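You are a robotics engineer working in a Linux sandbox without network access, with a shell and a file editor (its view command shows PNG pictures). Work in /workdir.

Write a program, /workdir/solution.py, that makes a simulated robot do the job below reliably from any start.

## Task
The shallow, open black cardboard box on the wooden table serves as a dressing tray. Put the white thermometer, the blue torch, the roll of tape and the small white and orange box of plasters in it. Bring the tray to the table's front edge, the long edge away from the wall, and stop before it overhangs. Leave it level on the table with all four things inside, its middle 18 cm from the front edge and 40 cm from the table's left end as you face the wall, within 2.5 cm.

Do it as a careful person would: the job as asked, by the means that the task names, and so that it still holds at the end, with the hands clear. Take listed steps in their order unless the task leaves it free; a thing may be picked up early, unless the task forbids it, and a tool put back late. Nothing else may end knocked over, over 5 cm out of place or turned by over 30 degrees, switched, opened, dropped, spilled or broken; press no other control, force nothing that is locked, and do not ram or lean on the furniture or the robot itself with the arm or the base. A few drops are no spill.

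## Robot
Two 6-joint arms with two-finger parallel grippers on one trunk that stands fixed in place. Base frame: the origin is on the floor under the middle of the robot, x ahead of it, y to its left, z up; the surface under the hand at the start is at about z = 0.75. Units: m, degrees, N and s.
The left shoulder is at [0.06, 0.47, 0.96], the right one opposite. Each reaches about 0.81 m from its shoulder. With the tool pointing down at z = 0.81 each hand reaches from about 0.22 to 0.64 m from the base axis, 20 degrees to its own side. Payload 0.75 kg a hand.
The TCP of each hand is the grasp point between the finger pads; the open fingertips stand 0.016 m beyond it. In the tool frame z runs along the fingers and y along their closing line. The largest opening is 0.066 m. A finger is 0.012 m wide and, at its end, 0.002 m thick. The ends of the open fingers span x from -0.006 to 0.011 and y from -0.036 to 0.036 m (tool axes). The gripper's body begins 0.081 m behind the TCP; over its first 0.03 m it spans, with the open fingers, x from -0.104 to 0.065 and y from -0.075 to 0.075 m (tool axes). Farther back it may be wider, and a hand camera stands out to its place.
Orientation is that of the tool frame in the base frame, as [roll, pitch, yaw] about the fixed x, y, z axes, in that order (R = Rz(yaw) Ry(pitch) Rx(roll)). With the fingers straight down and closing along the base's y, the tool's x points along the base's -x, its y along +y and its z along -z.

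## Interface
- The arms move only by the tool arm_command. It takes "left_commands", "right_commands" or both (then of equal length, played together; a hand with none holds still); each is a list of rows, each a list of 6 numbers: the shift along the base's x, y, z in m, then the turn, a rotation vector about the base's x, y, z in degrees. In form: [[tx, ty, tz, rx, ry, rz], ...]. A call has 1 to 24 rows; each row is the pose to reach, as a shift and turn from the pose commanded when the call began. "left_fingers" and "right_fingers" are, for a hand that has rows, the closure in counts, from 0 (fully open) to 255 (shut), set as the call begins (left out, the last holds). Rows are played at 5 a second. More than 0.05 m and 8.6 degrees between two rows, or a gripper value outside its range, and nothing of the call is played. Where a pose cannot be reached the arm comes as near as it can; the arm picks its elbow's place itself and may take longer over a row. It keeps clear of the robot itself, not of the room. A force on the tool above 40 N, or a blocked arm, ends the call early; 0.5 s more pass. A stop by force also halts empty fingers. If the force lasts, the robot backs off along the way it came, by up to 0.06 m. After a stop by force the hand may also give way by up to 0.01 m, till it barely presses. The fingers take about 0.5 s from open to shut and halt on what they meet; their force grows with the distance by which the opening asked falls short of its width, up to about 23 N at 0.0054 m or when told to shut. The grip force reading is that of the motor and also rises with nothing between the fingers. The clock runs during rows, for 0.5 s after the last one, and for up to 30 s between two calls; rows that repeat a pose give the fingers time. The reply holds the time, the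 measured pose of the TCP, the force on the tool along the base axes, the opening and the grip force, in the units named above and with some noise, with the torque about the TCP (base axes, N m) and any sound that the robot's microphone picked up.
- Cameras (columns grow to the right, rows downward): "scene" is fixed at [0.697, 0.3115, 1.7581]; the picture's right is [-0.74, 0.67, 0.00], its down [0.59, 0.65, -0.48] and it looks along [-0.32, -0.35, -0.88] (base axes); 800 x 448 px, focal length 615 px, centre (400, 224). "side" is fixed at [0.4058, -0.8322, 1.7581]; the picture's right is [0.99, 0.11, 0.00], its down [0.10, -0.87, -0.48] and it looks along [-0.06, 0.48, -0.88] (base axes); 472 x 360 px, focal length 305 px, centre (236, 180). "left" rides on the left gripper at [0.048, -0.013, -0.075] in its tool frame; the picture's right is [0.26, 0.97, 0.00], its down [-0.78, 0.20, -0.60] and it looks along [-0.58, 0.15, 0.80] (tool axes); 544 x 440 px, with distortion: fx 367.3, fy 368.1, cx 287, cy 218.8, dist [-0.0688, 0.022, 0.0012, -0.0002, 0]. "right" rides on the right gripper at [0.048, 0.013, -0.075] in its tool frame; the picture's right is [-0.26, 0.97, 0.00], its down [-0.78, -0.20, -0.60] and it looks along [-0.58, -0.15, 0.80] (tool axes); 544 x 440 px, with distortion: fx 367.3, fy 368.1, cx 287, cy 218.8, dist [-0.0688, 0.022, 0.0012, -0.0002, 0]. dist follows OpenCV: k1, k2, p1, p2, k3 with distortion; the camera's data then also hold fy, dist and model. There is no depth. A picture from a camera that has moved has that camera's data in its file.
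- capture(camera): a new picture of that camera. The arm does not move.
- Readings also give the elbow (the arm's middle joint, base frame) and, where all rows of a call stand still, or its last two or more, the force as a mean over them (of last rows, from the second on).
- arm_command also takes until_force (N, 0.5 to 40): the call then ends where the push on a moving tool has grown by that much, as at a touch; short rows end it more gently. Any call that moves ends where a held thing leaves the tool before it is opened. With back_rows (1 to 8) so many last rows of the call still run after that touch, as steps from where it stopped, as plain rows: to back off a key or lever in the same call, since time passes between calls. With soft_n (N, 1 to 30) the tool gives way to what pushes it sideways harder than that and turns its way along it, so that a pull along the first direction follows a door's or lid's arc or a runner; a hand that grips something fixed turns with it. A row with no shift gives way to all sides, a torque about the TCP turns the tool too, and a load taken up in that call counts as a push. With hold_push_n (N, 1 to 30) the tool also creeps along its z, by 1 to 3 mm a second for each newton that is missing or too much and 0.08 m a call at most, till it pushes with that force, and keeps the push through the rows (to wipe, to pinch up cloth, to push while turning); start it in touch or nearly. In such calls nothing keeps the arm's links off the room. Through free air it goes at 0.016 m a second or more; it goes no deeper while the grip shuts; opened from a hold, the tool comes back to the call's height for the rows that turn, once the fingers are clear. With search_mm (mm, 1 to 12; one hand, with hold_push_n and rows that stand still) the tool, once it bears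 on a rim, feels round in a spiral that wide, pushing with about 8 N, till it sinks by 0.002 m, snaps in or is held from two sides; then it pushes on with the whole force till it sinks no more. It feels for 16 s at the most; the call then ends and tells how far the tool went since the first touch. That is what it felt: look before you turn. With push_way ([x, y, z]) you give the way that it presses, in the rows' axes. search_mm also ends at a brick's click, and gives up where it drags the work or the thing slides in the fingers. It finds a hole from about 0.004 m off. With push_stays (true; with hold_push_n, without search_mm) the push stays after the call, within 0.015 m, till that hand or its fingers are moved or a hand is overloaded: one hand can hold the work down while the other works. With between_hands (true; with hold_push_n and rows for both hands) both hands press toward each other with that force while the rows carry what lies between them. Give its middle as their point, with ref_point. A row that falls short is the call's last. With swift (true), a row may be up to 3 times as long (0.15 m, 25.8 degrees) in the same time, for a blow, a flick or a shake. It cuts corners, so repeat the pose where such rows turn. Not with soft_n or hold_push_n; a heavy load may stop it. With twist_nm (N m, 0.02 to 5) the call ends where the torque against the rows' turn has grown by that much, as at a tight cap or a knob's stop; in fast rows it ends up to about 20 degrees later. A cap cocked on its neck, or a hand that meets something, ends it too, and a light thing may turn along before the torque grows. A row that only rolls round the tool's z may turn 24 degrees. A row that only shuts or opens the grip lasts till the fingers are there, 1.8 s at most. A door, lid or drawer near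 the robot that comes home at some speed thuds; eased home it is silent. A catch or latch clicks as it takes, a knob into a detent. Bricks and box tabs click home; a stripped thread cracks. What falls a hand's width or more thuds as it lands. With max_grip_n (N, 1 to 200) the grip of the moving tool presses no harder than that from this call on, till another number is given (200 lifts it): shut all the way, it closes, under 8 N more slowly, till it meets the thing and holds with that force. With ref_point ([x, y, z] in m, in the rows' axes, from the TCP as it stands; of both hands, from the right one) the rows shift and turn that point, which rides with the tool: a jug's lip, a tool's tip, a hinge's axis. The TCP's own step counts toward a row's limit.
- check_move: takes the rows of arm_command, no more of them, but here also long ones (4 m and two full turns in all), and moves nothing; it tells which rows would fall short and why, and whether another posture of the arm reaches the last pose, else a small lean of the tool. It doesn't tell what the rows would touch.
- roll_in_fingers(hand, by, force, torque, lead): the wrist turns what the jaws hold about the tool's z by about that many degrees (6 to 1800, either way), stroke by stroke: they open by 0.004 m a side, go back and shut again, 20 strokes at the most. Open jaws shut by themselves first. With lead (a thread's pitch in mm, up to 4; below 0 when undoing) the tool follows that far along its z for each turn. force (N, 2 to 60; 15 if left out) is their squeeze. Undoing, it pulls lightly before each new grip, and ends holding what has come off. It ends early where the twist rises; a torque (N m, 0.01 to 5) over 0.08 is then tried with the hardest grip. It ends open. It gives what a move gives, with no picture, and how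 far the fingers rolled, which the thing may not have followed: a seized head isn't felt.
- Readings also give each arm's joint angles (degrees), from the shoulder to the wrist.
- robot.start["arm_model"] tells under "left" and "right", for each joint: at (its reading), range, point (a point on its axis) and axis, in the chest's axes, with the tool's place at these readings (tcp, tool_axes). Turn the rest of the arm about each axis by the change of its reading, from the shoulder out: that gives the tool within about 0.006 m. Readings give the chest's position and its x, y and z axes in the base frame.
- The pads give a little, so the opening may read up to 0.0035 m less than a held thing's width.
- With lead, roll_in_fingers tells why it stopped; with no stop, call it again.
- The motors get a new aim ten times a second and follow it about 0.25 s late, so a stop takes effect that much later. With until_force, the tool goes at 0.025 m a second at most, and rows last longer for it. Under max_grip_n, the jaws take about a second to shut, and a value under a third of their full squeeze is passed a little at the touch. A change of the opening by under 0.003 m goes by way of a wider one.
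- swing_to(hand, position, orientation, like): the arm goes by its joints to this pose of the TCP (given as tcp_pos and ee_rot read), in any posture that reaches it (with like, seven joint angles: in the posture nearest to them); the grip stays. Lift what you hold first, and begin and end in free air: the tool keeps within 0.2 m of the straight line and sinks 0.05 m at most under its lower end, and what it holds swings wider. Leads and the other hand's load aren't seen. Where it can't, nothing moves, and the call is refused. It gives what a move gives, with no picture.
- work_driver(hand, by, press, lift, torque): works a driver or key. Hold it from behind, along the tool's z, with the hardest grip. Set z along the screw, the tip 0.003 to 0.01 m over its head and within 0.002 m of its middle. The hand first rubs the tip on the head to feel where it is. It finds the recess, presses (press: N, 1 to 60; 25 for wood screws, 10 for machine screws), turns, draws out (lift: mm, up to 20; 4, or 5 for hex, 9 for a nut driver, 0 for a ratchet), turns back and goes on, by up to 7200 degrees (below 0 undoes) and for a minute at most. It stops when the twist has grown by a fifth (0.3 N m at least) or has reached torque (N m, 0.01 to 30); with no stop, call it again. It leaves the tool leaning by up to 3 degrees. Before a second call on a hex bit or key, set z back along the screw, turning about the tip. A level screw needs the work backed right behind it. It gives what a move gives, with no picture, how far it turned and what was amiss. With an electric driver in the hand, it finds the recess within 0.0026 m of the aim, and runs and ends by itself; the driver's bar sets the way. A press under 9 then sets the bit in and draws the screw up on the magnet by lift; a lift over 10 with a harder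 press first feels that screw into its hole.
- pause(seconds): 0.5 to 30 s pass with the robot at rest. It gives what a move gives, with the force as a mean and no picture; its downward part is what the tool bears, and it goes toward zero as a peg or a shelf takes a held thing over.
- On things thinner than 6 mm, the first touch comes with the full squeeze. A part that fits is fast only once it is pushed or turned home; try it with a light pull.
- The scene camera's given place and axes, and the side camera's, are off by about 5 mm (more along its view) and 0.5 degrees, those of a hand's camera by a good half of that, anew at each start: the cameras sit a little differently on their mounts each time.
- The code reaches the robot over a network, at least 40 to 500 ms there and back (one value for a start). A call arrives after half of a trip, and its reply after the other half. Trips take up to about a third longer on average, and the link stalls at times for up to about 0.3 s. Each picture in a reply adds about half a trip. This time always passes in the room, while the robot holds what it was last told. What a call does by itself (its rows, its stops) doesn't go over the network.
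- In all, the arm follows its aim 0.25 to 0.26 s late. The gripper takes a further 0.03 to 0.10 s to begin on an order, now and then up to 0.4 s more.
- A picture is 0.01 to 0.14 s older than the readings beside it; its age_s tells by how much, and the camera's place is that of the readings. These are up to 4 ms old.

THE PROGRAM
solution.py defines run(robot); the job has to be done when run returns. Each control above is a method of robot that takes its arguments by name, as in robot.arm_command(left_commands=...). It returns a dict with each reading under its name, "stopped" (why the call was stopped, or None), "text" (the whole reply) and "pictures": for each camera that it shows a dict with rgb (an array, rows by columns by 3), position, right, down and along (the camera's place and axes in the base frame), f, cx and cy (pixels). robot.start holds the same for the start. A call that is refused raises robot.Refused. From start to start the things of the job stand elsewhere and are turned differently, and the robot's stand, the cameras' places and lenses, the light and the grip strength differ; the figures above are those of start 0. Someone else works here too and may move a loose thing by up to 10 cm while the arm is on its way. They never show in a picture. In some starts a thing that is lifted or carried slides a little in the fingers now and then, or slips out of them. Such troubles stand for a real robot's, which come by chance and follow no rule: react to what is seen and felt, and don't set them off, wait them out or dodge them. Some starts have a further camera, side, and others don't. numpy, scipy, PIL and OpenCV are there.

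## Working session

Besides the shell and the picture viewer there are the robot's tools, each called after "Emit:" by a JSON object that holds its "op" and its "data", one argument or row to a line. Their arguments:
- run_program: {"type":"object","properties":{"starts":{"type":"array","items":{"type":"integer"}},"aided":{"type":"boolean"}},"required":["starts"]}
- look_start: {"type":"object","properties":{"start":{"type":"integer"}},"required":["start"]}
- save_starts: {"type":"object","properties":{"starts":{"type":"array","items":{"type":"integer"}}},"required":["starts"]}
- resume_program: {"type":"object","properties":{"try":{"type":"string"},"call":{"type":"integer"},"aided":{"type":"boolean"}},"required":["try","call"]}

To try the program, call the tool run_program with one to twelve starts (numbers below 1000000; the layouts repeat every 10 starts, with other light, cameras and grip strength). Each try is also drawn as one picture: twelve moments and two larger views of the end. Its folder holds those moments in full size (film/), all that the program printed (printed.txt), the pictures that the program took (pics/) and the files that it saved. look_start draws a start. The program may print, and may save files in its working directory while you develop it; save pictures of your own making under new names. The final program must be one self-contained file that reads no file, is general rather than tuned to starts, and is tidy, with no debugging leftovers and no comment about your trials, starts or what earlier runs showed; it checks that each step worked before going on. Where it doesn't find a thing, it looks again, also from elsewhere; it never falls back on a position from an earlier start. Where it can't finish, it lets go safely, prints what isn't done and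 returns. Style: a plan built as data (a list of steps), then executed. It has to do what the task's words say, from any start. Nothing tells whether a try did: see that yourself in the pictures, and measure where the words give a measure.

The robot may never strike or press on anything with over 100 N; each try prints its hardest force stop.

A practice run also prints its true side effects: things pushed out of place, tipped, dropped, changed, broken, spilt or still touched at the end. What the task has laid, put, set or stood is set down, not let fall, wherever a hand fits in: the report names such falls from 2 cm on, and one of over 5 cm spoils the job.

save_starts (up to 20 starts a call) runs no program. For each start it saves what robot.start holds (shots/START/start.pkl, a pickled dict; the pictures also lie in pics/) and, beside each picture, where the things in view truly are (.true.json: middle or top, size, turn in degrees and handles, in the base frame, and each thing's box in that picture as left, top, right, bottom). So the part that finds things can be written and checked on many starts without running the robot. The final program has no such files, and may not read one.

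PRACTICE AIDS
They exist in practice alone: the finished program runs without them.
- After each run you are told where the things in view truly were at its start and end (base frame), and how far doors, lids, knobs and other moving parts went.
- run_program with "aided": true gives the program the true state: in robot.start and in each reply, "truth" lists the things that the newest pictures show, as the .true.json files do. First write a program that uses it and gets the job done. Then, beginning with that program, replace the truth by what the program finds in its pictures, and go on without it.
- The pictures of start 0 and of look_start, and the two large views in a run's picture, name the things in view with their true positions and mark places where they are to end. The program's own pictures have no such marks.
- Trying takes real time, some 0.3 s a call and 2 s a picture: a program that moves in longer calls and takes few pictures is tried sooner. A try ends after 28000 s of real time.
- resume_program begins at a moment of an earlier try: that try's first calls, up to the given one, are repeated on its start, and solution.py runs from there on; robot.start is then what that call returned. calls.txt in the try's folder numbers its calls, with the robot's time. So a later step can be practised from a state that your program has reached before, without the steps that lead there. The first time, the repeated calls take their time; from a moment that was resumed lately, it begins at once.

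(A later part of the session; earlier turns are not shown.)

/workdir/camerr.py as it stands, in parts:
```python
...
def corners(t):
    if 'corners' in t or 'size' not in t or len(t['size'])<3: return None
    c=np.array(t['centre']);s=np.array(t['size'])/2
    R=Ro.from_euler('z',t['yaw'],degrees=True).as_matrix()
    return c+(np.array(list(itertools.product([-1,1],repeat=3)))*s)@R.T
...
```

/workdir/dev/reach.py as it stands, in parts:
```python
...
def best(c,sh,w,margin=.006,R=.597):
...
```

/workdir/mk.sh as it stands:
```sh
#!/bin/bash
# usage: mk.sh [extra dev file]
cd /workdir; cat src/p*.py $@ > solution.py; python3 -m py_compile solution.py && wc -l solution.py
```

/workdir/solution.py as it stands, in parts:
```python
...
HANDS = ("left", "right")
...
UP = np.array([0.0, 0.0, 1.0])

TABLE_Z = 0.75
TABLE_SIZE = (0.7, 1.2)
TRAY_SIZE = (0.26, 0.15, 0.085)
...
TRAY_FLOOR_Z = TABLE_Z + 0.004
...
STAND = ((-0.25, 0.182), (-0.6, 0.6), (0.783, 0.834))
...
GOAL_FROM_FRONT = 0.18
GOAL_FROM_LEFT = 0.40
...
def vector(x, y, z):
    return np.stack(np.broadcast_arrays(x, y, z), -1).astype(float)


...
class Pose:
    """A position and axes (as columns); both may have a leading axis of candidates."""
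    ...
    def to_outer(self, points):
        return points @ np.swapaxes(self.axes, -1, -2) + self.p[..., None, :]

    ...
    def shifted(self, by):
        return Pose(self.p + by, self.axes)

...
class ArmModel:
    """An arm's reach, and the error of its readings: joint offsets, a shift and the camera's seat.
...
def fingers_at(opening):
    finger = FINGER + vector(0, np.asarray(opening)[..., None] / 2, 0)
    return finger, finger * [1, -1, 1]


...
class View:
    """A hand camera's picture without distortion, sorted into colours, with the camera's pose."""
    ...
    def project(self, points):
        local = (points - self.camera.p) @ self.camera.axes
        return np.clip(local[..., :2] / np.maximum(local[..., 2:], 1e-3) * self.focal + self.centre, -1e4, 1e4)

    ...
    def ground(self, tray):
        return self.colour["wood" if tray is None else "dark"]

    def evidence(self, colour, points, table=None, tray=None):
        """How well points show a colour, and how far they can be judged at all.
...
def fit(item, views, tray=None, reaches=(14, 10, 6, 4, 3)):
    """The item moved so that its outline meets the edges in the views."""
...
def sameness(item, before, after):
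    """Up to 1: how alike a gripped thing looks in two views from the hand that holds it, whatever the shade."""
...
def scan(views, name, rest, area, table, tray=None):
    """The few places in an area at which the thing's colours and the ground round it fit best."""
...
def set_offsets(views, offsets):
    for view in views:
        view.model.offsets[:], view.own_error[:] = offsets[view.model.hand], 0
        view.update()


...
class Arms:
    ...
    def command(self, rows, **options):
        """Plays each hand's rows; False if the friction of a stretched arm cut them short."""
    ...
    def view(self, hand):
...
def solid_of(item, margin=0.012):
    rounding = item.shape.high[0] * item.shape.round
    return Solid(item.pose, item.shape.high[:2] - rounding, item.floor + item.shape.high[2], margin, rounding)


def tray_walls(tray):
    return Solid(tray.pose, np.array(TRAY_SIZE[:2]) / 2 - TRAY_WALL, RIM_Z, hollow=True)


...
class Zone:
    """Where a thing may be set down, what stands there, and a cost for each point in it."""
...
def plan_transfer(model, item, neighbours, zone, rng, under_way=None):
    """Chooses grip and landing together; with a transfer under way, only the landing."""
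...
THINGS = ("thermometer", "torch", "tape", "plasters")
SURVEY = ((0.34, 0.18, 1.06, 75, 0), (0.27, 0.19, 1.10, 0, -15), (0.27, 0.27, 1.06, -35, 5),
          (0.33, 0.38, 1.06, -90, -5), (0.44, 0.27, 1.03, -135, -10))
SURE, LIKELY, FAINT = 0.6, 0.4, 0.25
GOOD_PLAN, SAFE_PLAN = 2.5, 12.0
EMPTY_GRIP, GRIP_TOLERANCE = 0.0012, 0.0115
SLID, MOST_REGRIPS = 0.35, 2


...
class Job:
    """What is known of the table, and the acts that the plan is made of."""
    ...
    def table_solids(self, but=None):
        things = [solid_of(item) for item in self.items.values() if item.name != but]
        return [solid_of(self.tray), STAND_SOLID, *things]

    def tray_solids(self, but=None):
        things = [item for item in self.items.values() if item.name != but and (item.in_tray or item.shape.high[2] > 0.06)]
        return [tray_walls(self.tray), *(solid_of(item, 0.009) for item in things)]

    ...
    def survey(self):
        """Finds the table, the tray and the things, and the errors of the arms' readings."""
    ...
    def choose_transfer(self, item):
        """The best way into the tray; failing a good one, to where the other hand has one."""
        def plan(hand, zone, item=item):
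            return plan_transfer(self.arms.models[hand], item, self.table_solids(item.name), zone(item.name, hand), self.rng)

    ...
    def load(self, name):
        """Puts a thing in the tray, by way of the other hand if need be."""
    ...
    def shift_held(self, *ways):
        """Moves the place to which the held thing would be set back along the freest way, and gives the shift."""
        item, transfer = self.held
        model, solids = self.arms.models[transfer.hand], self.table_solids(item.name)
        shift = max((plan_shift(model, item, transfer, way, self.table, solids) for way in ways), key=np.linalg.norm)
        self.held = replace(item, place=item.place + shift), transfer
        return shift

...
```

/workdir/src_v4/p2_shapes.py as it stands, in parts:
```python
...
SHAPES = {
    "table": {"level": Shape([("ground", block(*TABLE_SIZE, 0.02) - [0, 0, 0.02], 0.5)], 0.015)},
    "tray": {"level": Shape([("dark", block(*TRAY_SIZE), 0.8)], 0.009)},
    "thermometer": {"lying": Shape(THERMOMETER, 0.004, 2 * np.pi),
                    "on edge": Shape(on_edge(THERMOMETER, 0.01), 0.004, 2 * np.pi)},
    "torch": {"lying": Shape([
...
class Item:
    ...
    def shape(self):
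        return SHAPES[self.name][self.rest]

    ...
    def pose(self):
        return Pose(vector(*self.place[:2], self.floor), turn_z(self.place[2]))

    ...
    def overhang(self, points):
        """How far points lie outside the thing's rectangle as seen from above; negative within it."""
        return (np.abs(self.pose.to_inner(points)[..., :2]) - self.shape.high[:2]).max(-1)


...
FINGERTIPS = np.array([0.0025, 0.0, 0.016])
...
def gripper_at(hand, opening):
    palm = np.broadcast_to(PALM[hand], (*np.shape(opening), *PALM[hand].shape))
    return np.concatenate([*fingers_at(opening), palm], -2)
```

```bash
cd /workdir && ./mk.sh && awk '{ if (length($0) > 125) print FILENAME": "FNR": "length($0) }' solution.py; python3 -m pyflakes solution.py 2>&1 | head; grep -n -i -E 'truth|open\(|pickle|debug|trial|start [0-9]|TODO|print\(' solution.py; python3 - <<'E'
import re,ast
src=open('/workdir/solution.py').read()
t=ast.parse(src)
names=[]
for n in ast.walk(t):
    if isinstance(n,(ast.FunctionDef,ast.ClassDef)): names.append(n.name)
for n in t.body:
    if isinstance(n,ast.Assign):
        for x in n.targets:
            for y in ast.walk(x):
                if isinstance(y,ast.Name): names.append(y.id)
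for n in set(names):
    if len(re.findall(r'\b'+n+r'\b',src))<2: print('unused',n)
E
md5sum solution.py
```

```text
1498 solution.py
solution.py: 256: 130
solution.py: 477: 127
solution.py: 672: 126
solution.py: 889: 127
solution.py: 1083: 126
python3.13: No module named pyflakes
696:    for trial in range(10):
697:        if trial % 2 == 0:
698:            set_offsets(views, {hand: rng.normal(0, ArmModel.SPREAD * trial / 10) for hand in HANDS})
1239:        print(f"The {name} left the hand over the tray and cannot be seen on the table, nor clearly in the tray.")
1479:        print(f"{title}: {trouble}")
1489:            print("Done: all four things are in the tray, and the tray is at its place.")
1498:    print("Not done:", "; ".join(step.title for step in PLAN if not step.done(job, *step.arguments)))
unused __matmul__
unused run
unused __getitem__
7fca98252094ba86a3cfd35498ac2466  solution.py
```

```bash
cd /workdir && awk '{ if (length($0) > 120) print FNR": "length($0)": "$0 }' solution.py
```

```text
145: 122:         self.upper, self.fore, self.palm = np.linalg.norm([elbow - shoulder, wrist - elbow, model["tcp"] - wrist], axis=1)
256: 130:         self.balance = np.average([hull.points[:, 0].mean() for hull in self.hulls], weights=[hull.volume for hull in self.hulls])
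268: 123:         self.probes = [(colour, rng.permutation(points)[:40], share) for (colour, share), points in inner.items() if share]
477: 127:         On the table anything dark may be hiding a thing, and past its edge no ground shows; in the tray dark is the ground."""
521: 123:         offset = best[rows] - reach + np.clip((before - after) / 2 / np.minimum(before - 2 * at + after, -1e-6), -0.5, 0.5)
524: 122:         return shape.edge[chosen[rows]], pixels[rows] + offset[:, None] * normals[rows], normals[rows], open_to_view.sum()
561: 123:     blocks = ([(model.offsets, model.SPREAD, 1) for model in models] + [(view.own_error, view.SPREAD, 1) for view in views]
597: 123:     """From 0 to 1: how well the views bear out that the item is there. Glare may wipe out print, so that counts little."""
600: 122:         shown, weight = np.sum([view.evidence(colour, item.pose.to_outer(points), table, tray) for view in views], (0, 2))
608: 122:     cv2.fillConvexPoly(inside, cv2.convexHull(before.project(item.pose.to_outer(item.shape.corners)).astype(np.int32)), 1)
670: 125:     """Less than one for an unusual way of resting, and nil off the table or through the tray's wall or the robot's stand."""
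672: 126:     if table.overhang(item.pose.p[None])[0] > 0.003 or ((edge[:, 0] < STAND[0][1] - 0.01) & (edge[:, 2] > STAND[2][0])).any():
674: 122:     if item.name != "tray" and (tray.overhang(edge).max() > 0.006 if item.in_tray else tray.overhang(edge).min() < -0.01):
682: 122:     items = [fit(guess, views, holder) for rest in SHAPES[name] for guess in scan(views, name, rest, area, table, holder)]
765: 122:             count = max(max(np.linalg.norm(way[:3]) / pace, (abs(way[3]) + np.linalg.norm(way[4:])) / min(0.13, 5 * pace))
815: 125:         while not self.command({hand: [[0.0] * 6] * (3 if opening else 8)}, max_grip_n=force, **{hand + "_fingers": counts}):
889: 127:     return Pose(p + vector(0, 0, 0.008 * np.abs(np.sin(pitch)) + opening / 2 * np.abs(np.sin(roll))) - axes @ FINGERTIPS, axes)
987: 122:     points = np.vstack([item.pose.to_outer(item.shape.edge), pose.to_outer(gripper_at(model.hand, transfer.openings[0]))])
1083: 126:         return self.table.pose.to_outer(vector(GOAL_FROM_FRONT - TABLE_SIZE[0] / 2, TABLE_SIZE[1] / 2 - GOAL_FROM_LEFT, 0))[0]
1106: 123:         things = [item for item in self.items.values() if item.name != but and (item.in_tray or item.shape.high[2] > 0.06)]
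1124: 125:         return Zone(self.tray.pose.shifted((TRAY_FLOOR_Z - TABLE_Z) * UP), (0.11, 0.055), self.tray_solids(name), preference)
1247: 125:             return plan_transfer(self.arms.models[hand], item, self.table_solids(item.name), zone(item.name, hand), self.rng)
1251: 124:         options = [(transfer.cost, transfer, self.tray_zone) for transfer in (plan(hand, self.tray_zone) for hand in hands)]
1373: 121:         """Brings the held thing back down to the table; one that hangs by an end is drawn along so that it lies down."""
```

```bash
cd /workdir/dev && cat ed.py && cat > tidy1.py <<'E'
from ed import *
import glob
P={i:glob.glob('/workdir/src/p%d_*.py'%i)[0] for i in range(1,8)}
def s(i,a,b):
    t=open(P[i]).read(); assert t.count(a)==1,(i,a,t.count(a)); open(P[i],'w').write(t.replace(a,b))
s(1,'''        self.upper, self.fore, self.palm = np.linalg.norm([elbow - shoulder, wrist - elbow, model["tcp"] - wrist], axis=1)
''','''        self.upper, self.fore, self.palm = np.linalg.norm(np.diff([shoulder, elbow, wrist, model["tcp"]], axis=0), axis=1)
'''.replace('np.linalg.norm(np.diff([shoulder, elbow, wrist, model["tcp"]], axis=0), axis=1)','map(np.linalg.norm, (elbow - shoulder, wrist - elbow, model["tcp"] - wrist))'))
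s(2,'''        self.balance = np.average([hull.points[:, 0].mean() for hull in self.hulls], weights=[hull.volume for hull in self.hulls])
''','''        self.balance = np.average([hull.points[:, 0].mean() for hull in self.hulls],
                                  weights=[hull.volume for hull in self.hulls])
''')
s(2,'''        self.probes = [(colour, rng.permutation(points)[:40], share) for (colour, share), points in inner.items() if share]
''','''        self.probes = [(colour, rng.permutation(points)[:40], share) for (colour, share), points in inner.items()]
''')
s(3,'''        On the table anything dark may be hiding a thing, and past its edge no ground shows; in the tray dark is the ground."""''',
'''        On the table anything dark may be hiding a thing, and past its edge no ground shows.
        In the tray, dark is the ground."""''')
s(3,'''        offset = best[rows] - reach + np.clip((before - after) / 2 / np.minimum(before - 2 * at + after, -1e-6), -0.5, 0.5)
''','''        peak = np.clip((before - after) / 2 / np.minimum(before - 2 * at + after, -1e-6), -0.5, 0.5)
        found = pixels[rows] + (best[rows] - reach + peak)[:, None] * normals[rows]
''')
s(3,'''        return shape.edge[chosen[rows]], pixels[rows] + offset[:, None] * normals[rows], normals[rows], open_to_view.sum()''',
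'''        return shape.edge[chosen[rows]], found, normals[rows], open_to_view.sum()''')
s(3,'''    blocks = ([(model.offsets, model.SPREAD, 1) for model in models] + [(view.own_error, view.SPREAD, 1) for view in views]
              + [(item.place''','''    blocks = ([(model.offsets, model.SPREAD, 1) for model in models]
              + [(view.own_error, view.SPREAD, 1) for view in views]
              + [(item.place''')
s(3,'''    """From 0 to 1: how well the views bear out that the item is there. Glare may wipe out print, so that counts little."""''',
'''    """From 0 to 1: how well the views bear out that the item is there. Print counts little, as glare can hide it."""''')
s(3,'''        shown, weight = np.sum([view.evidence(colour, item.pose.to_outer(points), table, tray) for view in views], (0, 2))
''','''        placed = item.pose.to_outer(points)
        shown, weight = np.sum([view.evidence(colour, placed, table, tray) for view in views], (0, 2))
''')
s(3,'''    cv2.fillConvexPoly(inside, cv2.convexHull(before.project(item.pose.to_outer(item.shape.corners)).astype(np.int32)), 1)
''','''    corners = before.project(item.pose.to_outer(item.shape.corners))
    cv2.fillConvexPoly(inside, cv2.convexHull(corners.astype(np.int32)), 1)
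''')
s(3,'''    """Less than one for an unusual way of resting, and nil off the table or through the tray's wall or the robot's stand."""
    edge = item.pose.to_outer(item.shape.edge)
    if table.overhang(item.pose.p[None])[0] > 0.003 or ((edge[:, 0] < STAND[0][1] - 0.01) & (edge[:, 2] > STAND[2][0])).any():
        return 0.0
    if item.name != "tray" and (tray.overhang(edge).max() > 0.006 if item.in_tray else tray.overhang(edge).min() < -0.01):
        return 0.0
''','''    """Less than one for an unusual way of resting; nil off the table, or through a tray's wall or the robot's stand."""
    edge = item.pose.to_outer(item.shape.edge)
    in_stand = (edge[:, 0] < STAND[0][1] - 0.01) & (edge[:, 2] > STAND[2][0])
    if table.overhang(item.pose.p[None])[0] > 0.003 or in_stand.any():
        return 0.0
    if item.name != "tray":
        outside = tray.overhang(edge)
        if outside.max() > 0.006 if item.in_tray else outside.min() < -0.01:
            return 0.0
''')
s(3,'''    items = [fit(guess, views, holder) for rest in SHAPES[name] for guess in scan(views, name, rest, area, table, holder)]
''','''    guesses = [guess for rest in SHAPES[name] for guess in scan(views, name, rest, area, table, holder)]
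    items = [fit(guess, views, holder) for guess in guesses]
''')
s(3,'''    for trial in range(10):
        if trial % 2 == 0:
            set_offsets(views, {hand: rng.normal(0, ArmModel.SPREAD * trial / 10) for hand in HANDS})''',
'''    for guess in range(10):
        if guess % 2 == 0:
            set_offsets(views, {hand: rng.normal(0, ArmModel.SPREAD * guess / 10) for hand in HANDS})''')
s(4,'''            count = max(max(np.linalg.norm(way[:3]) / pace, (abs(way[3]) + np.linalg.norm(way[4:])) / min(0.13, 5 * pace))
                        for way in (end - start for start, end in routes.values()))
''','''            turn_pace = min(0.13, 5 * pace)
            count = max(max(np.linalg.norm(way[:3]) / pace, (abs(way[3]) + np.linalg.norm(way[4:])) / turn_pace)
                        for way in (end - start for start, end in routes.values()))
''')
s(4,'''        while not self.command({hand: [[0.0] * 6] * (3 if opening else 8)}, max_grip_n=force, **{hand + "_fingers": counts}):
            pass
''','''        still = {hand: [[0.0] * 6] * (3 if opening else 8)}
        while not self.command(still, max_grip_n=force, **{hand + "_fingers": counts}):
            pass
''')
s(5,'''    return Pose(p + vector(0, 0, 0.008 * np.abs(np.sin(pitch)) + opening / 2 * np.abs(np.sin(roll))) - axes @ FINGERTIPS, axes)
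''','''    lowest_corner = 0.008 * np.abs(np.sin(pitch)) + opening / 2 * np.abs(np.sin(roll))
    return Pose(p + vector(0, 0, lowest_corner) - axes @ FINGERTIPS, axes)
''')
s(5,'''    points = np.vstack([item.pose.to_outer(item.shape.edge), pose.to_outer(gripper_at(model.hand, transfer.openings[0]))])
''','''    gripper = gripper_at(model.hand, transfer.openings[0])
    points = np.vstack([item.pose.to_outer(item.shape.edge), pose.to_outer(gripper)])
''')
s(6,'''        return self.table.pose.to_outer(vector(GOAL_FROM_FRONT - TABLE_SIZE[0] / 2, TABLE_SIZE[1] / 2 - GOAL_FROM_LEFT, 0))[0]
''','''        from_middle = vector(GOAL_FROM_FRONT - TABLE_SIZE[0] / 2, TABLE_SIZE[1] / 2 - GOAL_FROM_LEFT, 0)
        return self.table.pose.to_outer(from_middle)[0]
''')
s(6,'''        things = [item for item in self.items.values() if item.name != but and (item.in_tray or item.shape.high[2] > 0.06)]
        return [tray_walls(self.tray), *(solid_of(item, 0.009) for item in things)]
''','''        things = [item for item in self.items.values() if item.in_tray or item.shape.high[2] > 0.06]
        return [tray_walls(self.tray), *(solid_of(item, 0.009) for item in things if item.name != but)]
''')
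s(6,'''        return Zone(self.tray.pose.shifted((TRAY_FLOOR_Z - TABLE_Z) * UP), (0.11, 0.055), self.tray_solids(name), preference)
''','''        floor = self.tray.pose.shifted((TRAY_FLOOR_Z - TABLE_Z) * UP)
        return Zone(floor, (0.11, 0.055), self.tray_solids(name), preference)
''')
s(6,'''            return plan_transfer(self.arms.models[hand], item, self.table_solids(item.name), zone(item.name, hand), self.rng)
''','''            neighbours = self.table_solids(item.name)
            return plan_transfer(self.arms.models[hand], item, neighbours, zone(item.name, hand), self.rng)
''')
s(6,'''        options = [(transfer.cost, transfer, self.tray_zone) for transfer in (plan(hand, self.tray_zone) for hand in hands)]
''','''        direct = [plan(hand, self.tray_zone) for hand in hands]
        options = [(transfer.cost, transfer, self.tray_zone) for transfer in direct]
''')
s(6,'''        """Brings the held thing back down to the table; one that hangs by an end is drawn along so that it lies down."""''',
'''        """Brings the held thing back down to the table; one that hangs by an end is drawn along to lay it down."""''')
s(1,'''TABLE_Z = 0.75
''','''# Sizes and heights in metres, in the base frame. STAND is the robot's own stand, as ranges of x, y and z.
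TABLE_Z = 0.75
''')
s(6,'''SURVEY = ((0.34''','''# Poses of the left hand for the survey (x, y, z, heading, tilt); the right hand mirrors them.
SURVEY = ((0.34''')
s(6,'''SURE, LIKELY, FAINT = 0.6, 0.4, 0.25
GOOD_PLAN, SAFE_PLAN = 2.5, 12.0
EMPTY_GRIP, GRIP_TOLERANCE = 0.0012, 0.0115
SLID, MOST_REGRIPS = 0.35, 2
''','''SURE, LIKELY, FAINT = 0.6, 0.4, 0.25            # likeness of a thing to what the pictures show
GOOD_PLAN, SAFE_PLAN = 2.5, 12.0                # cost of a planned move
EMPTY_GRIP, GRIP_TOLERANCE = 0.0012, 0.0115     # opening of the fingers
SLID, MOST_REGRIPS = 0.35, 2                    # sameness of a held thing before and after the lift
''')
E
python3 tidy1.py && cd .. && ./mk.sh && awk '{ if (length($0) > 120) print FNR": "length($0)": "$0 }' solution.py; grep -n ', 0)' src/p2_shapes.py | head; diff -r src_v4 src | grep -c '^[<>]'
```

```text
def sub(f,a,b):
    f='/workdir/src/'+f if not f.startswith('/') else f
    s=open(f).read();assert s.count(a)==1,(f,a,s.count(a));open(f,'w').write(s.replace(a,b))
def between(f,a,b,new):
    f='/workdir/src/'+f
    s=open(f).read();assert s.count(a)==1,(a,s.count(a));i=s.index(a);j=s.index(b,i+len(a)) if b else len(s);open(f,'w').write(s[:i]+new+s[j:])
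P1,P2,P3,P4,P5,P6,P7='p1_geometry.py p2_shapes.py p3_vision.py p4_arms.py p5_planner.py p6_job.py p7_plan.py'.split()
1518 solution.py
41:                                 for (colour, _, _), hull in zip(parts, self.hulls)], 0)
160:    finger = FINGER + vector(0, np.asarray(opening)[..., None] / 2, 0)
86
```

```bash
cd /workdir && cat dev/t7.py | head -50; cat dev/v2.py | head -60; cat dev/rep.py | head -40
```

```text
from t5 import *
for s in range(10):
    J=fake(s);o,todo=quiet(J,ORDER);print(s,*o,todo,flush=True)
from rep import *
X=Rec(sys.argv[1]);n=sys.argv[2];idx=eval(sys.argv[3]);V=[X.view(i) for i in idx]
T=X.R['views'][idx[-1]]['T'][n];print(T)
for rest in SHAPES[n]:
    for g in scan(V,n,rest,WORK_AREA,TB['t']):
        f=fit(g,V);print(rest,g.place*[1e3,1e3,57],f.place*[1e3,1e3,57],why(f,V))
from t2 import *
class Rec:
    def __init__(s,d):
        s.d=glob.glob(f'/workdir/runs/{d}')[0];s.R=pickle.load(open(s.d+'/rec.pkl','rb'));s.c={};TB['t']=Item('table','level',truth(int(s.d.split('start')[-1]))['table'])
    def view(s,i):
        if i not in s.c:
            v=s.R['views'][i];m=ArmModel(v['hand'],s.R['start'])
            m.offsets=v['offsets'] if v['offsets'].any() else [w['offsets'] for w in s.R['views'] if w['hand']==v['hand']][-1]
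            s.c[i]=View(dict(v['pic'],rgb=cv2.imdecode(v['pic']['rgb'],1)),Pose(*v['reading']),m,fingers_at(v['opening']),v['wood'])
        return s.c[i]
    def rec(s,k):
        r=s.R['recs'][k];it=Item(*r['found']);return it,[s.view(i) for i in r['views']],(Item(*r['tray']) if it.in_tray else None),Item(*r['item'])
if __name__=='__main__':
    ims=[]
    for a in sys.argv[1:]:
        if '_' in a: X=Rec(a);continue
        if a[0]=='v': v=X.view(int(a[1:]));ims+=[show(v,[]),classes(v)];continue
        it,V,tray,_=X.rec(int(a));print(a,why(it,V,tray))
        for v in V[-2:]: ims+=[show(v,[it]),classes(v)]
    sheet(ims,6 if len(ims)>8 else 4,.58 if len(ims)>8 else .8)
```

```bash
cd /workdir && cat src_v4/p*.py > /tmp/old_sol.py && cp solution.py /tmp/new_sol.py && cat > /tmp/eq.py <<'E'
import sys,pickle,glob,numpy as np,cv2,importlib
sys.path.insert(0,'/tmp')
def go(modname,d):
    M=importlib.import_module(modname)
    R=pickle.load(open(d+'/rec.pkl','rb'))
    class Rob: start=R['start']
    job=M.Job(Rob)
    def sweep():
        out=[]
        for v in R['views'][:10]:
            out.append(M.View(dict(v['pic'],rgb=cv2.imdecode(v['pic']['rgb'],1)),M.Pose(*v['reading']),job.arms.models[v['hand']],M.fingers_at(v['opening']),v['wood']))
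        return out
    job.sweep=sweep; job.survey()
    out=[job.goal,job.tray.place,*[i.place for i in job.items.values()]]
    for n in ('torch','tape'):
        t,z=job.choose_transfer(job.items[n]); out+=[t.choice,[t.cost]]
        job.held=job.items[n],t; out.append(job.shift_held(np.array([.05,0,0])))
    V=sweep(); out.append([M.sameness(job.items['torch'],V[2],V[4])])
    return np.concatenate(out)
for d in ['/workdir/runs/022_start129','/workdir/runs/022_start146']:
    a,b=go('old_sol',d),go('new_sol',d); print(len(a),np.abs(a-b).max())
E
python3 /tmp/eq.py; md5sum solution.py; rm -rf src_v5; cp -r src src_v5
```

```text
53 0.0
53 2.4591439995447217e-14
2a2397edbb3a3c9bd18ce327d99112bf  solution.py
```

Emit:
{"op": "run_program", "data": {
  "starts": [200,201,202,203,204,205,206,207,208,209],
  "aided": false
}}

```text
start 200: the program ran to its end; ended at 490 s after 312 calls; force stops 0; side effects: none; picture: runs/023_start200/film.png
truly, at the start (base frame, m): digital thermometer middle [0.372, -0.186, 0.755], turned 177.0 degrees; shoe box top [0.523, -0.001, 0.754], turned -90.0 degrees; pocket torch middle [0.283, 0.115, 0.767], turned -118.0 degrees; plaster tape roll middle [0.387, -0.095, 0.762], turned -108.0 degrees; box of fabric plasters middle [0.291, -0.017, 0.802], turned 36.0 degrees; black shoe box middle [0.523, -0.001, 0.792], turned -90.0 degrees; table front strip top [0.372, -0.2, 0.75], turned -90.0 degrees; torch switch middle [0.282, 0.113, 0.784], slid to 0.0 (shut 0.0, open 0.008); thermometer button middle [0.425, -0.188, 0.762], slid to -0.0 (shut 0.0, open 0.001); long wrapped bandage middle [0.566, -0.216, 0.762]; paper scrap middle [0.628, -0.333, 0.754]; torn foil wrapper middle [0.662, -0.269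, 0.753]
truly, at the end (base frame, m): digital thermometer middle [0.418, -0.045, 0.759], turned 87.0 degrees; shoe box top [0.426, 0.005, 0.754], turned -90.0 degrees; pocket torch middle [0.432, 0.044, 0.771], turned -59.0 degrees; plaster tape roll middle [0.452, -0.051, 0.766], turned -16.0 degrees; box of fabric plasters middle [0.459, 0.076, 0.806], turned 120.0 degrees; black shoe box middle [0.426, 0.005, 0.792], turned -90.0 degrees; table front strip top [0.372, -0.2, 0.75], turned -90.0 degrees; torch switch middle [0.434, 0.042, 0.788], slid to -0.0 (shut 0.0, open 0.008); long wrapped bandage middle [0.566, -0.216, 0.762]
truly, parts that move: torch switch slides from 0 (shut) to 8 (open) mm: 0 at the start, 0 to 0 on the way, -0 at the end; thermometer button slides from 0 (shut) to 1 (open) mm: -0 at the start, -0 to -0 on the way, -0 at the end; clear case lid turns from 0 (shut) to 95 (open) degrees: -0 at the start, -0 to -0 on the way, -0 at the end; red latch turns from 0 (shut) to 70 (open) degrees: 0 at the start, 0 to 0 on the way, 0 at the end; first-aid box lid turns from 0 (shut) to 90 (open) degrees: -0 at the start, -0 to -0 on the way, -0 at the end; red carry handle turns from 0 (shut) to 90 (open) degrees: -0 at the start, -0 to -0 on the way, -0 at the end
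put the torch in the tray: a move was stopped (stopped in row 10 (left hand): the held thing left the tool; the commanded pose is now the measured one)
Done: all four things are in the tray, and the tray is at its place.

start 201: the program ran to its end; ended at 437 s after 330 calls; force stops 0; side effects: none; picture: runs/023_start201/film.png
truly, at the start (base frame, m): digital thermometer middle [0.3, -0.264, 0.755], turned -127.0 degrees; shoe box top [0.474, 0.073, 0.754], turned -90.0 degrees; pocket torch middle [0.404, 0.301, 0.767], turned 135.0 degrees; plaster tape roll middle [0.258, -0.093, 0.762], turned -3.0 degrees; box of fabric plasters middle [0.342, 0.07, 0.802], turned 46.0 degrees; black shoe box middle [0.474, 0.073, 0.792], turned -90.0 degrees; table front strip top [0.272, -0.15, 0.75], turned -90.0 degrees; thermometer button middle [0.333, -0.221, 0.762], slid to -0.0 (shut 0.0, open 0.001); long wrapped bandage middle [0.466, -0.166, 0.762]; red latch middle [0.66, -0.013, 0.848], turned to 0.0 degrees (shut 0.0, open 70.0); torn foil wrapper middle [0.562, -0.219, 0.753]; torn paper sleeve middle [0.591, -0.186, 0.754]; paper scrap middle [0.528, -0.283, 0.754]; torch switch middle [0.402, 0.303, 0.784], slid to 0.0 (shut 0.0, open 0.008); clear case lid middle [0.509, -0.398, 0.778], turned to -0.0 degrees (shut 0.0, open 95.0); alcohol swab sachet middle [0.525, -0.375, 0.756]
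truly, at the end (base frame, m): digital thermometer middle [0.342, 0.119, 0.759], turned 40.0 degrees; shoe box top [0.332, 0.051, 0.754], turned -90.0 degrees; pocket torch middle [0.33, 0.042, 0.771], turned 46.0 degrees; plaster tape roll middle [0.37, -0.002, 0.766], turned 69.0 degrees; box of fabric plasters middle [0.308, 0.137, 0.806], turned 42.0 degrees; black shoe box middle [0.332, 0.051, 0.792], turned -90.0 degrees; table front strip top [0.272, -0.15, 0.75], turned -90.0 degrees; long wrapped bandage middle [0.466, -0.166, 0.762]; clear case lid middle [0.509, -0.398, 0.778], turned to -0.0 degrees (shut 0.0, open 95.0); torch switch middle [0.332, 0.043, 0.788], slid to -0.0 (shut 0.0, open 0.008); alcohol swab sachet middle [0.496, -0.423, 0.756]; paper scrap middle [0.528, -0.283, 0.754]; clear plastic case middle [0.509, -0.398, 0.761], turned -118.0 degrees; iodine swab sachet middle [0.52, -0.381, 0.758]; alcohol swab sachet middle [0.525, -0.375, 0.756]; torn foil wrapper middle [0.562, -0.219, 0.753]
truly, parts that move: thermometer button slides from 0 (shut) to 1 (open) mm: -0 at the start, -0 to -0 on the way, -0 at the end; red latch turns from 0 (shut) to 70 (open) degrees: 0 at the start, 0 to 0 on the way, 0 at the end; torch switch slides from 0 (shut) to 8 (open) mm: 0 at the start, 0 to 0 on the way, -0 at the end; clear case lid turns from 0 (shut) to 95 (open) degrees: -0 at the start, -0 to -0 on the way, -0 at the end; carton flap turns from 0 (shut) to 88 (open) degrees: -0 at the start, -0 to -0 on the way, -0 at the end; first-aid box lid turns from 0 (shut) to 90 (open) degrees: -0 at the start, -0 to -0 on the way, -0 at the end; red carry handle turns from 0 (shut) to 90 (open) degrees: -0 at the start, -0 to -0 on the way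, -0 at the end
Done: all four things are in the tray, and the tray is at its place.

start 202: the program ran to its end; ended at 725 s after 518 calls; force stops 0; side effects: none; picture: runs/023_start202/film.png
truly, at the start (base frame, m): digital thermometer middle [0.325, -0.171, 0.755], turned 47.0 degrees; shoe box top [0.568, -0.042, 0.754], turned -90.0 degrees; pocket torch middle [0.337, 0.243, 0.767], turned -111.0 degrees; plaster tape roll middle [0.453, -0.098, 0.762], turned -149.0 degrees; box of fabric plasters middle [0.282, -0.061, 0.802], turned -92.0 degrees; black shoe box middle [0.568, -0.042, 0.792], turned -90.0 degrees; table front strip top [0.372, -0.25, 0.75], turned -90.0 degrees; torch switch middle [0.336, 0.241, 0.784], slid to 0.0 (shut 0.0, open 0.008); thermometer button middle [0.288, -0.21, 0.762], slid to -0.0 (shut 0.0, open 0.001)
truly, at the end (base frame, m): digital thermometer middle [0.423, -0.1, 0.759], turned 0.0 degrees; shoe box top [0.424, -0.046, 0.754], turned -90.0 degrees; pocket torch middle [0.434, -0.019, 0.771], turned -123.0 degrees; plaster tape roll middle [0.439, -0.132, 0.766], turned 128.0 degrees; box of fabric plasters middle [0.396, 0.033, 0.806], turned -41.0 degrees; black shoe box middle [0.424, -0.046, 0.792], turned -90.0 degrees; table front strip top [0.372, -0.25, 0.75], turned -90.0 degrees; long wrapped bandage middle [0.566, -0.266, 0.762]; torch switch middle [0.432, -0.02, 0.788], slid to 0.0 (shut 0.0, open 0.008)
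truly, parts that move: torch switch slides from 0 (shut) to 8 (open) mm: 0 at the start, 0 to 0 on the way, 0 at the end; thermometer button slides from 0 (shut) to 1 (open) mm: -0 at the start, -0 to -0 on the way, -0 at the end; clear case lid turns from 0 (shut) to 95 (open) degrees: -0 at the start, -0 to -0 on the way, -0 at the end; red latch turns from 0 (shut) to 70 (open) degrees: 0 at the start, 0 to 0 on the way, 0 at the end; first-aid box lid turns from 0 (shut) to 90 (open) degrees: -0 at the start, -0 to -0 on the way, -0 at the end; red carry handle turns from 0 (shut) to 90 (open) degrees: -0 at the start, -0 to -0 on the way, -0 at the end
put the torch in the tray: the torch slid in the fingers
put the torch in the tray: the torch slid in the fingers
put the plasters in the tray: the plasters slid in the fingers
put the plasters in the tray: the plasters slid in the fingers
Done: all four things are in the tray, and the tray is at its place.

start 203: the program ran to its end; ended at 596 s after 354 calls; force stops 0; side effects: none; picture: runs/023_start203/film.png
truly, at the start (base frame, m): digital thermometer middle [0.363, -0.321, 0.755], turned 71.0 degrees; shoe box top [0.518, -0.009, 0.754], turned -90.0 degrees; pocket torch middle [0.365, 0.244, 0.767], turned -86.0 degrees; plaster tape roll middle [0.399, -0.089, 0.762], turned 48.0 degrees; box of fabric plasters middle [0.268, 0.045, 0.802], turned -29.0 degrees; black shoe box middle [0.518, -0.009, 0.792], turned -90.0 degrees; table front strip top [0.322, -0.25, 0.75], turned -90.0 degrees; torch switch middle [0.365, 0.241, 0.784], slid to 0.0 (shut 0.0, open 0.008); long gauze roll middle [0.668, 0.09, 0.763]; thermometer button middle [0.345, -0.371, 0.762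], slid to -0.0 (shut 0.0, open 0.001); long wrapped bandage middle [0.516, -0.266, 0.762]; short gauze roll middle [0.702, 0.043, 0.764]; red latch middle [0.71, -0.113, 0.848], turned to 0.0 degrees (shut 0.0, open 70.0)
truly, at the end (base frame, m): digital thermometer middle [0.374, -0.102, 0.759], turned -124.0 degrees; shoe box top [0.374, -0.047, 0.754], turned -90.0 degrees; pocket torch middle [0.377, 0.014, 0.771], turned 0.0 degrees; plaster tape roll middle [0.368, -0.049, 0.766], turned 45.0 degrees; box of fabric plasters middle [0.409, -0.111, 0.806], turned -126.0 degrees; black shoe box middle [0.374, -0.047, 0.792], turned -90.0 degrees; table front strip top [0.322, -0.25, 0.75], turned -90.0 degrees; torch switch middle [0.379, 0.014, 0.788], slid to -0.0 (shut 0.0, open 0.008); long wrapped bandage middle [0.516, -0.266, 0.762]; thermometer button middle [0.404, -0.058, 0.766], slid to -0.0 (shut 0.0, open 0.001)
truly, parts that move: torch switch slides from 0 (shut) to 8 (open) mm: 0 at the start, 0 to 0 on the way, -0 at the end; thermometer button slides from 0 (shut) to 1 (open) mm: -0 at the start, -0 to -0 on the way, -0 at the end; red latch turns from 0 (shut) to 70 (open) degrees: 0 at the start, 0 to 0 on the way, 0 at the end; clear case lid turns from 0 (shut) to 95 (open) degrees: -0 at the start, -0 to -0 on the way, -0 at the end; first-aid box lid turns from 0 (shut) to 90 (open) degrees: -0 at the start, -0 to -0 on the way, -0 at the end; red carry handle turns from 0 (shut) to 90 (open) degrees: -0 at the start, -0 to -0 on the way, -0 at the end
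put the torch in the tray: a move was stopped (stopped in row 10 (left hand): the held thing left the tool; the commanded pose is now the measured one)
Done: all four things are in the tray, and the tray is at its place.

start 204: the program ran to its end; ended at 554 s after 325 calls; force stops 0; side effects: none; picture: runs/023_start204/film.png
truly, at the start (base frame, m): digital thermometer middle [0.365, -0.127, 0.755], turned -11.0 degrees; shoe box top [0.52, 0.006, 0.754], turned -90.0 degrees; pocket torch middle [0.478, 0.215, 0.767], turned 59.0 degrees; plaster tape roll middle [0.484, -0.325, 0.762], turned 111.0 degrees; box of fabric plasters middle [0.289, -0.033, 0.802], turned -163.0 degrees; black shoe box middle [0.52, 0.006, 0.792], turned -90.0 degrees; table front strip top [0.372, -0.25, 0.75], turned -90.0 degrees; thermometer button middle [0.313, -0.116, 0.762], slid to -0.0 (shut 0.0, open 0.001); long wrapped bandage middle [0.566, -0.266, 0.762]; torch switch middle [0.479, 0.217, 0.784], slid to 0.0 (shut 0.0, open 0.008); torn foil wrapper middle [0.662, -0.319, 0.753]; paper scrap middle [0.628, -0.383, 0.754]; red latch middle [0.76, -0.113, 0.848], turned to 0.0 degrees (shut 0.0, open 70.0); torn paper sleeve middle [0.691, -0.286, 0.754]
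truly, at the end (base frame, m): digital thermometer middle [0.422, -0.092, 0.759], turned -126.0 degrees; shoe box top [0.424, -0.046, 0.754], turned -90.0 degrees; pocket torch middle [0.427, 0.016, 0.771], turned -179.0 degrees; plaster tape roll middle [0.466, -0.097, 0.766], turned -6.0 degrees; box of fabric plasters middle [0.403, -0.056, 0.806], turned -126.0 degrees; black shoe box middle [0.424, -0.046, 0.792], turned -90.0 degrees; table front strip top [0.372, -0.25, 0.75], turned -90.0 degrees; torch switch middle [0.425, 0.017, 0.788], slid to -0.0 (shut 0.0, open 0.008); long wrapped bandage middle [0.565, -0.267, 0.762]
truly, parts that move: thermometer button slides from 0 (shut) to 1 (open) mm: -0 at the start, -0 to -0 on the way, -0 at the end; torch switch slides from 0 (shut) to 8 (open) mm: 0 at the start, 0 to 0 on the way, -0 at the end; red latch turns from 0 (shut) to 70 (open) degrees: 0 at the start, 0 to 0 on the way, 0 at the end; clear case lid turns from 0 (shut) to 95 (open) degrees: -0 at the start, -0 to -0 on the way, -0 at the end; first-aid box lid turns from 0 (shut) to 90 (open) degrees: -0 at the start, -0 to -0 on the way, -0 at the end; red carry handle turns from 0 (shut) to 90 (open) degrees: -0 at the start, -0 to -0 on the way, -0 at the end; carton flap turns from 0 (shut) to 88 (open) degrees: -0 at the start, -0 to -0 on the way, -0 at the end
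put the plasters in the tray: the plasters slid in the fingers
Done: all four things are in the tray, and the tray is at its place.

start 205: the program ran to its end; ended at 498 s after 377 calls; force stops 0; side effects: none; picture: runs/023_start205/film.png
truly, at the start (base frame, m): digital thermometer middle [0.279, -0.281, 0.755], turned 131.0 degrees; shoe box top [0.489, 0.065, 0.754], turned -90.0 degrees; pocket torch middle [0.32, 0.071, 0.767], turned 17.0 degrees; plaster tape roll middle [0.388, -0.193, 0.762], turned 130.0 degrees; box of fabric plasters middle [0.406, -0.116, 0.802], turned -94.0 degrees; black shoe box middle [0.489, 0.065, 0.792], turned -90.0 degrees; table front strip top [0.322, -0.25, 0.75], turned -90.0 degrees; torch switch middle [0.322, 0.071, 0.784], slid to 0.0 (shut 0.0, open 0.008); thermometer button middle [0.315, -0.321, 0.762], slid to -0.0 (shut 0.0, open 0.001); long wrapped bandage middle [0.516, -0.266, 0.762]
truly, at the end (base frame, m): digital thermometer middle [0.367, 0.017, 0.759], turned 136.0 degrees; shoe box top [0.374, -0.049, 0.754], turned -90.0 degrees; pocket torch middle [0.373, -0.06, 0.771], turned -41.0 degrees; plaster tape roll middle [0.419, 0.014, 0.766], turned -126.0 degrees; box of fabric plasters middle [0.362, -0.136, 0.806], turned -99.0 degrees; black shoe box middle [0.374, -0.049, 0.792], turned -90.0 degrees; table front strip top [0.322, -0.25, 0.75], turned -90.0 degrees; torch switch middle [0.375, -0.062, 0.788], slid to -0.0 (shut 0.0, open 0.008); long wrapped bandage middle [0.516, -0.266, 0.762]
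truly, parts that move: torch switch slides from 0 (shut) to 8 (open) mm: 0 at the start, 0 to 0 on the way, -0 at the end; thermometer button slides from 0 (shut) to 1 (open) mm: -0 at the start, -0 to -0 on the way, -0 at the end; red latch turns from 0 (shut) to 70 (open) degrees: 0 at the start, 0 to 0 on the way, 0 at the end; clear case lid turns from 0 (shut) to 95 (open) degrees: -0 at the start, -0 to -0 on the way, -0 at the end; first-aid box lid turns from 0 (shut) to 90 (open) degrees: -0 at the start, -0 to -0 on the way, -0 at the end; red carry handle turns from 0 (shut) to 90 (open) degrees: -0 at the start, -0 to -0 on the way, -0 at the end
Done: all four things are in the tray, and the tray is at its place.

start 206: the program ran to its end; ended at 450 s after 325 calls; force stops 0; side effects: none; picture: runs/023_start206/film.png
truly, at the start (base frame, m): digital thermometer middle [0.275, -0.286, 0.755], turned -74.0 degrees; shoe box top [0.532, 0.069, 0.754], turned -90.0 degrees; pocket torch middle [0.398, 0.334, 0.767], turned -49.0 degrees; plaster tape roll middle [0.342, -0.053, 0.762], turned -62.0 degrees; box of fabric plasters middle [0.39, 0.101, 0.802], turned -37.0 degrees; black shoe box middle [0.532, 0.069, 0.792], turned -90.0 degrees; table front strip top [0.322, -0.15, 0.75], turned -90.0 degrees; thermometer button middle [0.26, -0.235, 0.762], slid to -0.0 (shut 0.0, open 0.001); long wrapped bandage middle [0.516, -0.166, 0.762]; paper scrap middle [0.578, -0.283, 0.754]; torn foil wrapper middle [0.612, -0.219, 0.753]; torn paper sleeve middle [0.641, -0.186, 0.754]; red latch middle [0.71, -0.013, 0.848], turned to 0.0 degrees (shut 0.0, open 70.0); clear case lid middle [0.559, -0.398, 0.778],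 turned to -0.0 degrees (shut 0.0, open 95.0); iodine swab sachet middle [0.57, -0.381, 0.758]; clear plastic case middle [0.559, -0.398, 0.761], turned -118.0 degrees
truly, at the end (base frame, m): digital thermometer middle [0.361, 0.1, 0.759], turned -89.0 degrees; shoe box top [0.373, 0.053, 0.754], turned -90.0 degrees; pocket torch middle [0.4, 0.1, 0.771], turned 92.0 degrees; plaster tape roll middle [0.328, 0.098, 0.766], turned -158.0 degrees; box of fabric plasters middle [0.36, 0.017, 0.806], turned -16.0 degrees; black shoe box middle [0.373, 0.053, 0.792], turned -90.0 degrees; table front strip top [0.322, -0.15, 0.75], turned -90.0 degrees; torch switch middle [0.399, 0.103, 0.788], slid to -0.0 (shut 0.0, open 0.008); long wrapped bandage middle [0.516, -0.166, 0.762]; clear case lid middle [0.559, -0.398, 0.778], turned to -0.0 degrees (shut 0.0, open 95.0); alcohol swab sachet middle [0.546, -0.423, 0.756]; clear plastic case middle [0.559, -0.398, 0.761], turned -118.0 degrees; paper scrap middle [0.578, -0.283, 0.754]; iodine swab sachet middle [0.57, -0.381, 0.758]
truly, parts that move: thermometer button slides from 0 (shut) to 1 (open) mm: -0 at the start, -0 to -0 on the way, -0 at the end; red latch turns from 0 (shut) to 70 (open) degrees: 0 at the start, 0 to 0 on the way, 0 at the end; clear case lid turns from 0 (shut) to 95 (open) degrees: -0 at the start, -0 to -0 on the way, -0 at the end; torch switch slides from 0 (shut) to 8 (open) mm: 0 at the start, 0 to 0 on the way, -0 at the end; first-aid box lid turns from 0 (shut) to 90 (open) degrees: -0 at the start, -0 to -0 on the way, -0 at the end; red carry handle turns from 0 (shut) to 90 (open) degrees: -0 at the start, -0 to -0 on the way, -0 at the end
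Done: all four things are in the tray, and the tray is at its place.

start 207: the program ran to its end; ended at 738 s after 468 calls; force stops 0; side effects: none; picture: runs/023_start207/film.png
truly, at the start (base frame, m): digital thermometer middle [0.344, -0.143, 0.755], turned 177.0 degrees; shoe box top [0.516, 0.09, 0.754], turned -90.0 degrees; pocket torch middle [0.296, 0.142, 0.767], turned -17.0 degrees; plaster tape roll middle [0.442, -0.259, 0.762], turned 144.0 degrees; box of fabric plasters middle [0.313, 0.026, 0.802], turned 34.0 degrees; black shoe box middle [0.516, 0.09, 0.792], turned -90.0 degrees; table front strip top [0.322, -0.25, 0.75], turned -90.0 degrees; thermometer button middle [0.398, -0.146, 0.762], slid to -0.0 (shut 0.0, open 0.001); torch switch middle [0.299, 0.141, 0.784], slid to 0.0 (shut 0.0, open 0.008); long wrapped bandage middle [0.516, -0.266, 0.762]; red latch middle [0.71, -0.113, 0.848], turned to 0.0 degrees (shut 0.0, open 70.0); torn foil wrapper middle [0.612, -0.319, 0.753]; torn paper sleeve middle [0.641, -0.286, 0.754]; paper scrap middle [0.578, -0.383, 0.754]
truly, at the end (base frame, m): digital thermometer middle [0.361, 0.003, 0.759], turned -90.0 degrees; shoe box top [0.371, -0.047, 0.754], turned -90.0 degrees; pocket torch middle [0.398, 0.004, 0.771], turned 91.0 degrees; plaster tape roll middle [0.329, 0.009, 0.766], turned 72.0 degrees; box of fabric plasters middle [0.351, -0.086, 0.806], turned 170.0 degrees; black shoe box middle [0.371, -0.047, 0.792], turned -90.0 degrees; table front strip top [0.322, -0.25, 0.75], turned -90.0 degrees; long wrapped bandage middle [0.516, -0.266, 0.762]; torch switch middle [0.398, 0.007, 0.788], slid to -0.0 (shut 0.0, open 0.008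)
truly, parts that move: thermometer button slides from 0 (shut) to 1 (open) mm: -0 at the start, -0 to -0 on the way, -0 at the end; torch switch slides from 0 (shut) to 8 (open) mm: 0 at the start, 0 to 0 on the way, -0 at the end; red latch turns from 0 (shut) to 70 (open) degrees: 0 at the start, 0 to 0 on the way, 0 at the end; clear case lid turns from 0 (shut) to 95 (open) degrees: -0 at the start, -0 to -0 on the way, -0 at the end; first-aid box lid turns from 0 (shut) to 90 (open) degrees: -0 at the start, -0 to -0 on the way, -0 at the end; red carry handle turns from 0 (shut) to 90 (open) degrees: -0 at the start, -0 to -0 on the way, -0 at the end
put the plasters in the tray: the plasters slid in the fingers
Done: all four things are in the tray, and the tray is at its place.

start 208: the program ran to its end; ended at 654 s after 409 calls; force stops 0; side effects: none; picture: runs/023_start208/film.png
truly, at the start (base frame, m): digital thermometer middle [0.287, -0.335, 0.755], turned 85.0 degrees; shoe box top [0.485, 0.09, 0.754], turned -90.0 degrees; pocket torch middle [0.273, 0.341, 0.767], turned 128.0 degrees; plaster tape roll middle [0.375, -0.293, 0.762], turned -126.0 degrees; box of fabric plasters middle [0.35, -0.124, 0.802], turned 87.0 degrees; black shoe box middle [0.485, 0.09, 0.792], turned -90.0 degrees; table front strip top [0.272, -0.2, 0.75], turned -90.0 degrees; torch switch middle [0.271, 0.343, 0.784], slid to 0.0 (shut 0.0, open 0.008); long wrapped bandage middle [0.466, -0.216, 0.762]; thermometer button middle [0.283, -0.388, 0.762], slid to -0.0 (shut 0.0, open 0.001)
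truly, at the end (base frame, m): digital thermometer middle [0.32, 0.069, 0.759], turned 133.0 degrees; shoe box top [0.33, 0.002, 0.754], turned -90.0 degrees; pocket torch middle [0.334, -0.036, 0.771], turned -77.0 degrees; plaster tape roll middle [0.379, 0.065, 0.766], turned -151.0 degrees; box of fabric plasters middle [0.306, -0.072, 0.806], turned 97.0 degrees; black shoe box middle [0.33, 0.002, 0.792], turned -90.0 degrees; table front strip top [0.272, -0.2, 0.75], turned -90.0 degrees; long wrapped bandage middle [0.466, -0.216, 0.762]; torch switch middle [0.335, -0.038, 0.788], slid to -0.0 (shut 0.0, open 0.008); clear case lid middle [0.51, -0.448, 0.778], turned to -0.0 degrees (shut 0.0, open 95.0); paper scrap middle [0.528, -0.333, 0.754]; thermometer button middle [0.357, 0.03, 0.766], slid to -0.0 (shut 0.0, open 0.001); iodine swab sachet middle [0.52, -0.431, 0.758]; clear plastic case middle [0.509, -0.448, 0.761], turned -118.0 degrees; alcohol swab sachet middle [0.525, -0.425, 0.756]; alcohol swab sachet middle [0.496, -0.473, 0.756]
truly, parts that move: torch switch slides from 0 (shut) to 8 (open) mm: 0 at the start, 0 to 0 on the way, -0 at the end; thermometer button slides from 0 (shut) to 1 (open) mm: -0 at the start, -0 to -0 on the way, -0 at the end; red latch turns from 0 (shut) to 70 (open) degrees: 0 at the start, 0 to 0 on the way, 0 at the end; clear case lid turns from 0 (shut) to 95 (open) degrees: -0 at the start, -0 to -0 on the way, -0 at the end; first-aid box lid turns from 0 (shut) to 90 (open) degrees: -0 at the start, -0 to -0 on the way, -0 at the end; red carry handle turns from 0 (shut) to 90 (open) degrees: -0 at the start, -0 to -0 on the way, -0 at the end
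Done: all four things are in the tray, and the tray is at its place.

start 209: the program ran to its end; ended at 473 s after 288 calls; force stops 0; side effects: none; picture: runs/023_start209/film.png
truly, at the start (base frame, m): digital thermometer middle [0.227, -0.346, 0.755], turned -114.0 degrees; shoe box top [0.501, -0.013, 0.754], turned -90.0 degrees; pocket torch middle [0.3, 0.24, 0.767], turned 38.0 degrees; plaster tape roll middle [0.43, -0.351, 0.762], turned -177.0 degrees; box of fabric plasters middle [0.211, -0.023, 0.802], turned 88.0 degrees; black shoe box middle [0.501, -0.013, 0.792], turned -90.0 degrees; table front strip top [0.322, -0.3, 0.75], turned -90.0 degrees; torch switch middle [0.302, 0.242, 0.784], slid to 0.0 (shut 0.0, open 0.008); long wrapped bandage middle [0.516, -0.316, 0.762]; red latch middle [0.71, -0.163, 0.848], turned to 0.0 degrees (shut 0.0, open 70.0); long gauze roll middle [0.668, 0.04, 0.763]; torn foil wrapper middle [0.612, -0.369, 0.753]; torn paper sleeve middle [0.641, -0.336, 0.754]; paper scrap middle [0.578, -0.433, 0.754]; short gauze roll middle [0.702, -0.008, 0.764]
truly, at the end (base frame, m): digital thermometer middle [0.359, -0.141, 0.759], turned 90.0 degrees; shoe box top [0.371, -0.095, 0.754], turned -90.0 degrees; pocket torch middle [0.383, -0.047, 0.771], turned -57.0 degrees; plaster tape roll middle [0.401, -0.137, 0.766], turned -15.0 degrees; box of fabric plasters middle [0.323, -0.173, 0.806], turned -90.0 degrees; black shoe box middle [0.371, -0.095, 0.792], turned -90.0 degrees; table front strip top [0.322, -0.3, 0.75], turned -90.0 degrees; long wrapped bandage middle [0.516, -0.316, 0.762]
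truly, parts that move: torch switch slides from 0 (shut) to 8 (open) mm: 0 at the start, 0 to 0 on the way, -0 at the end; red latch turns from 0 (shut) to 70 (open) degrees: 0 at the start, 0 to 0 on the way, 0 at the end; thermometer button slides from 0 (shut) to 1 (open) mm: -0 at the start, -0 to -0 on the way, -0 at the end; clear case lid turns from 0 (shut) to 95 (open) degrees: -0 at the start, -0 to -0 on the way, -0 at the end; first-aid box lid turns from 0 (shut) to 90 (open) degrees: -0 at the start, -0 to -0 on the way, -0 at the end; red carry handle turns from 0 (shut) to 90 (open) degrees: -0 at the start, -0 to -0 on the way, -0 at the end
Done: all four things are in the tray, and the tray is at its place.
```

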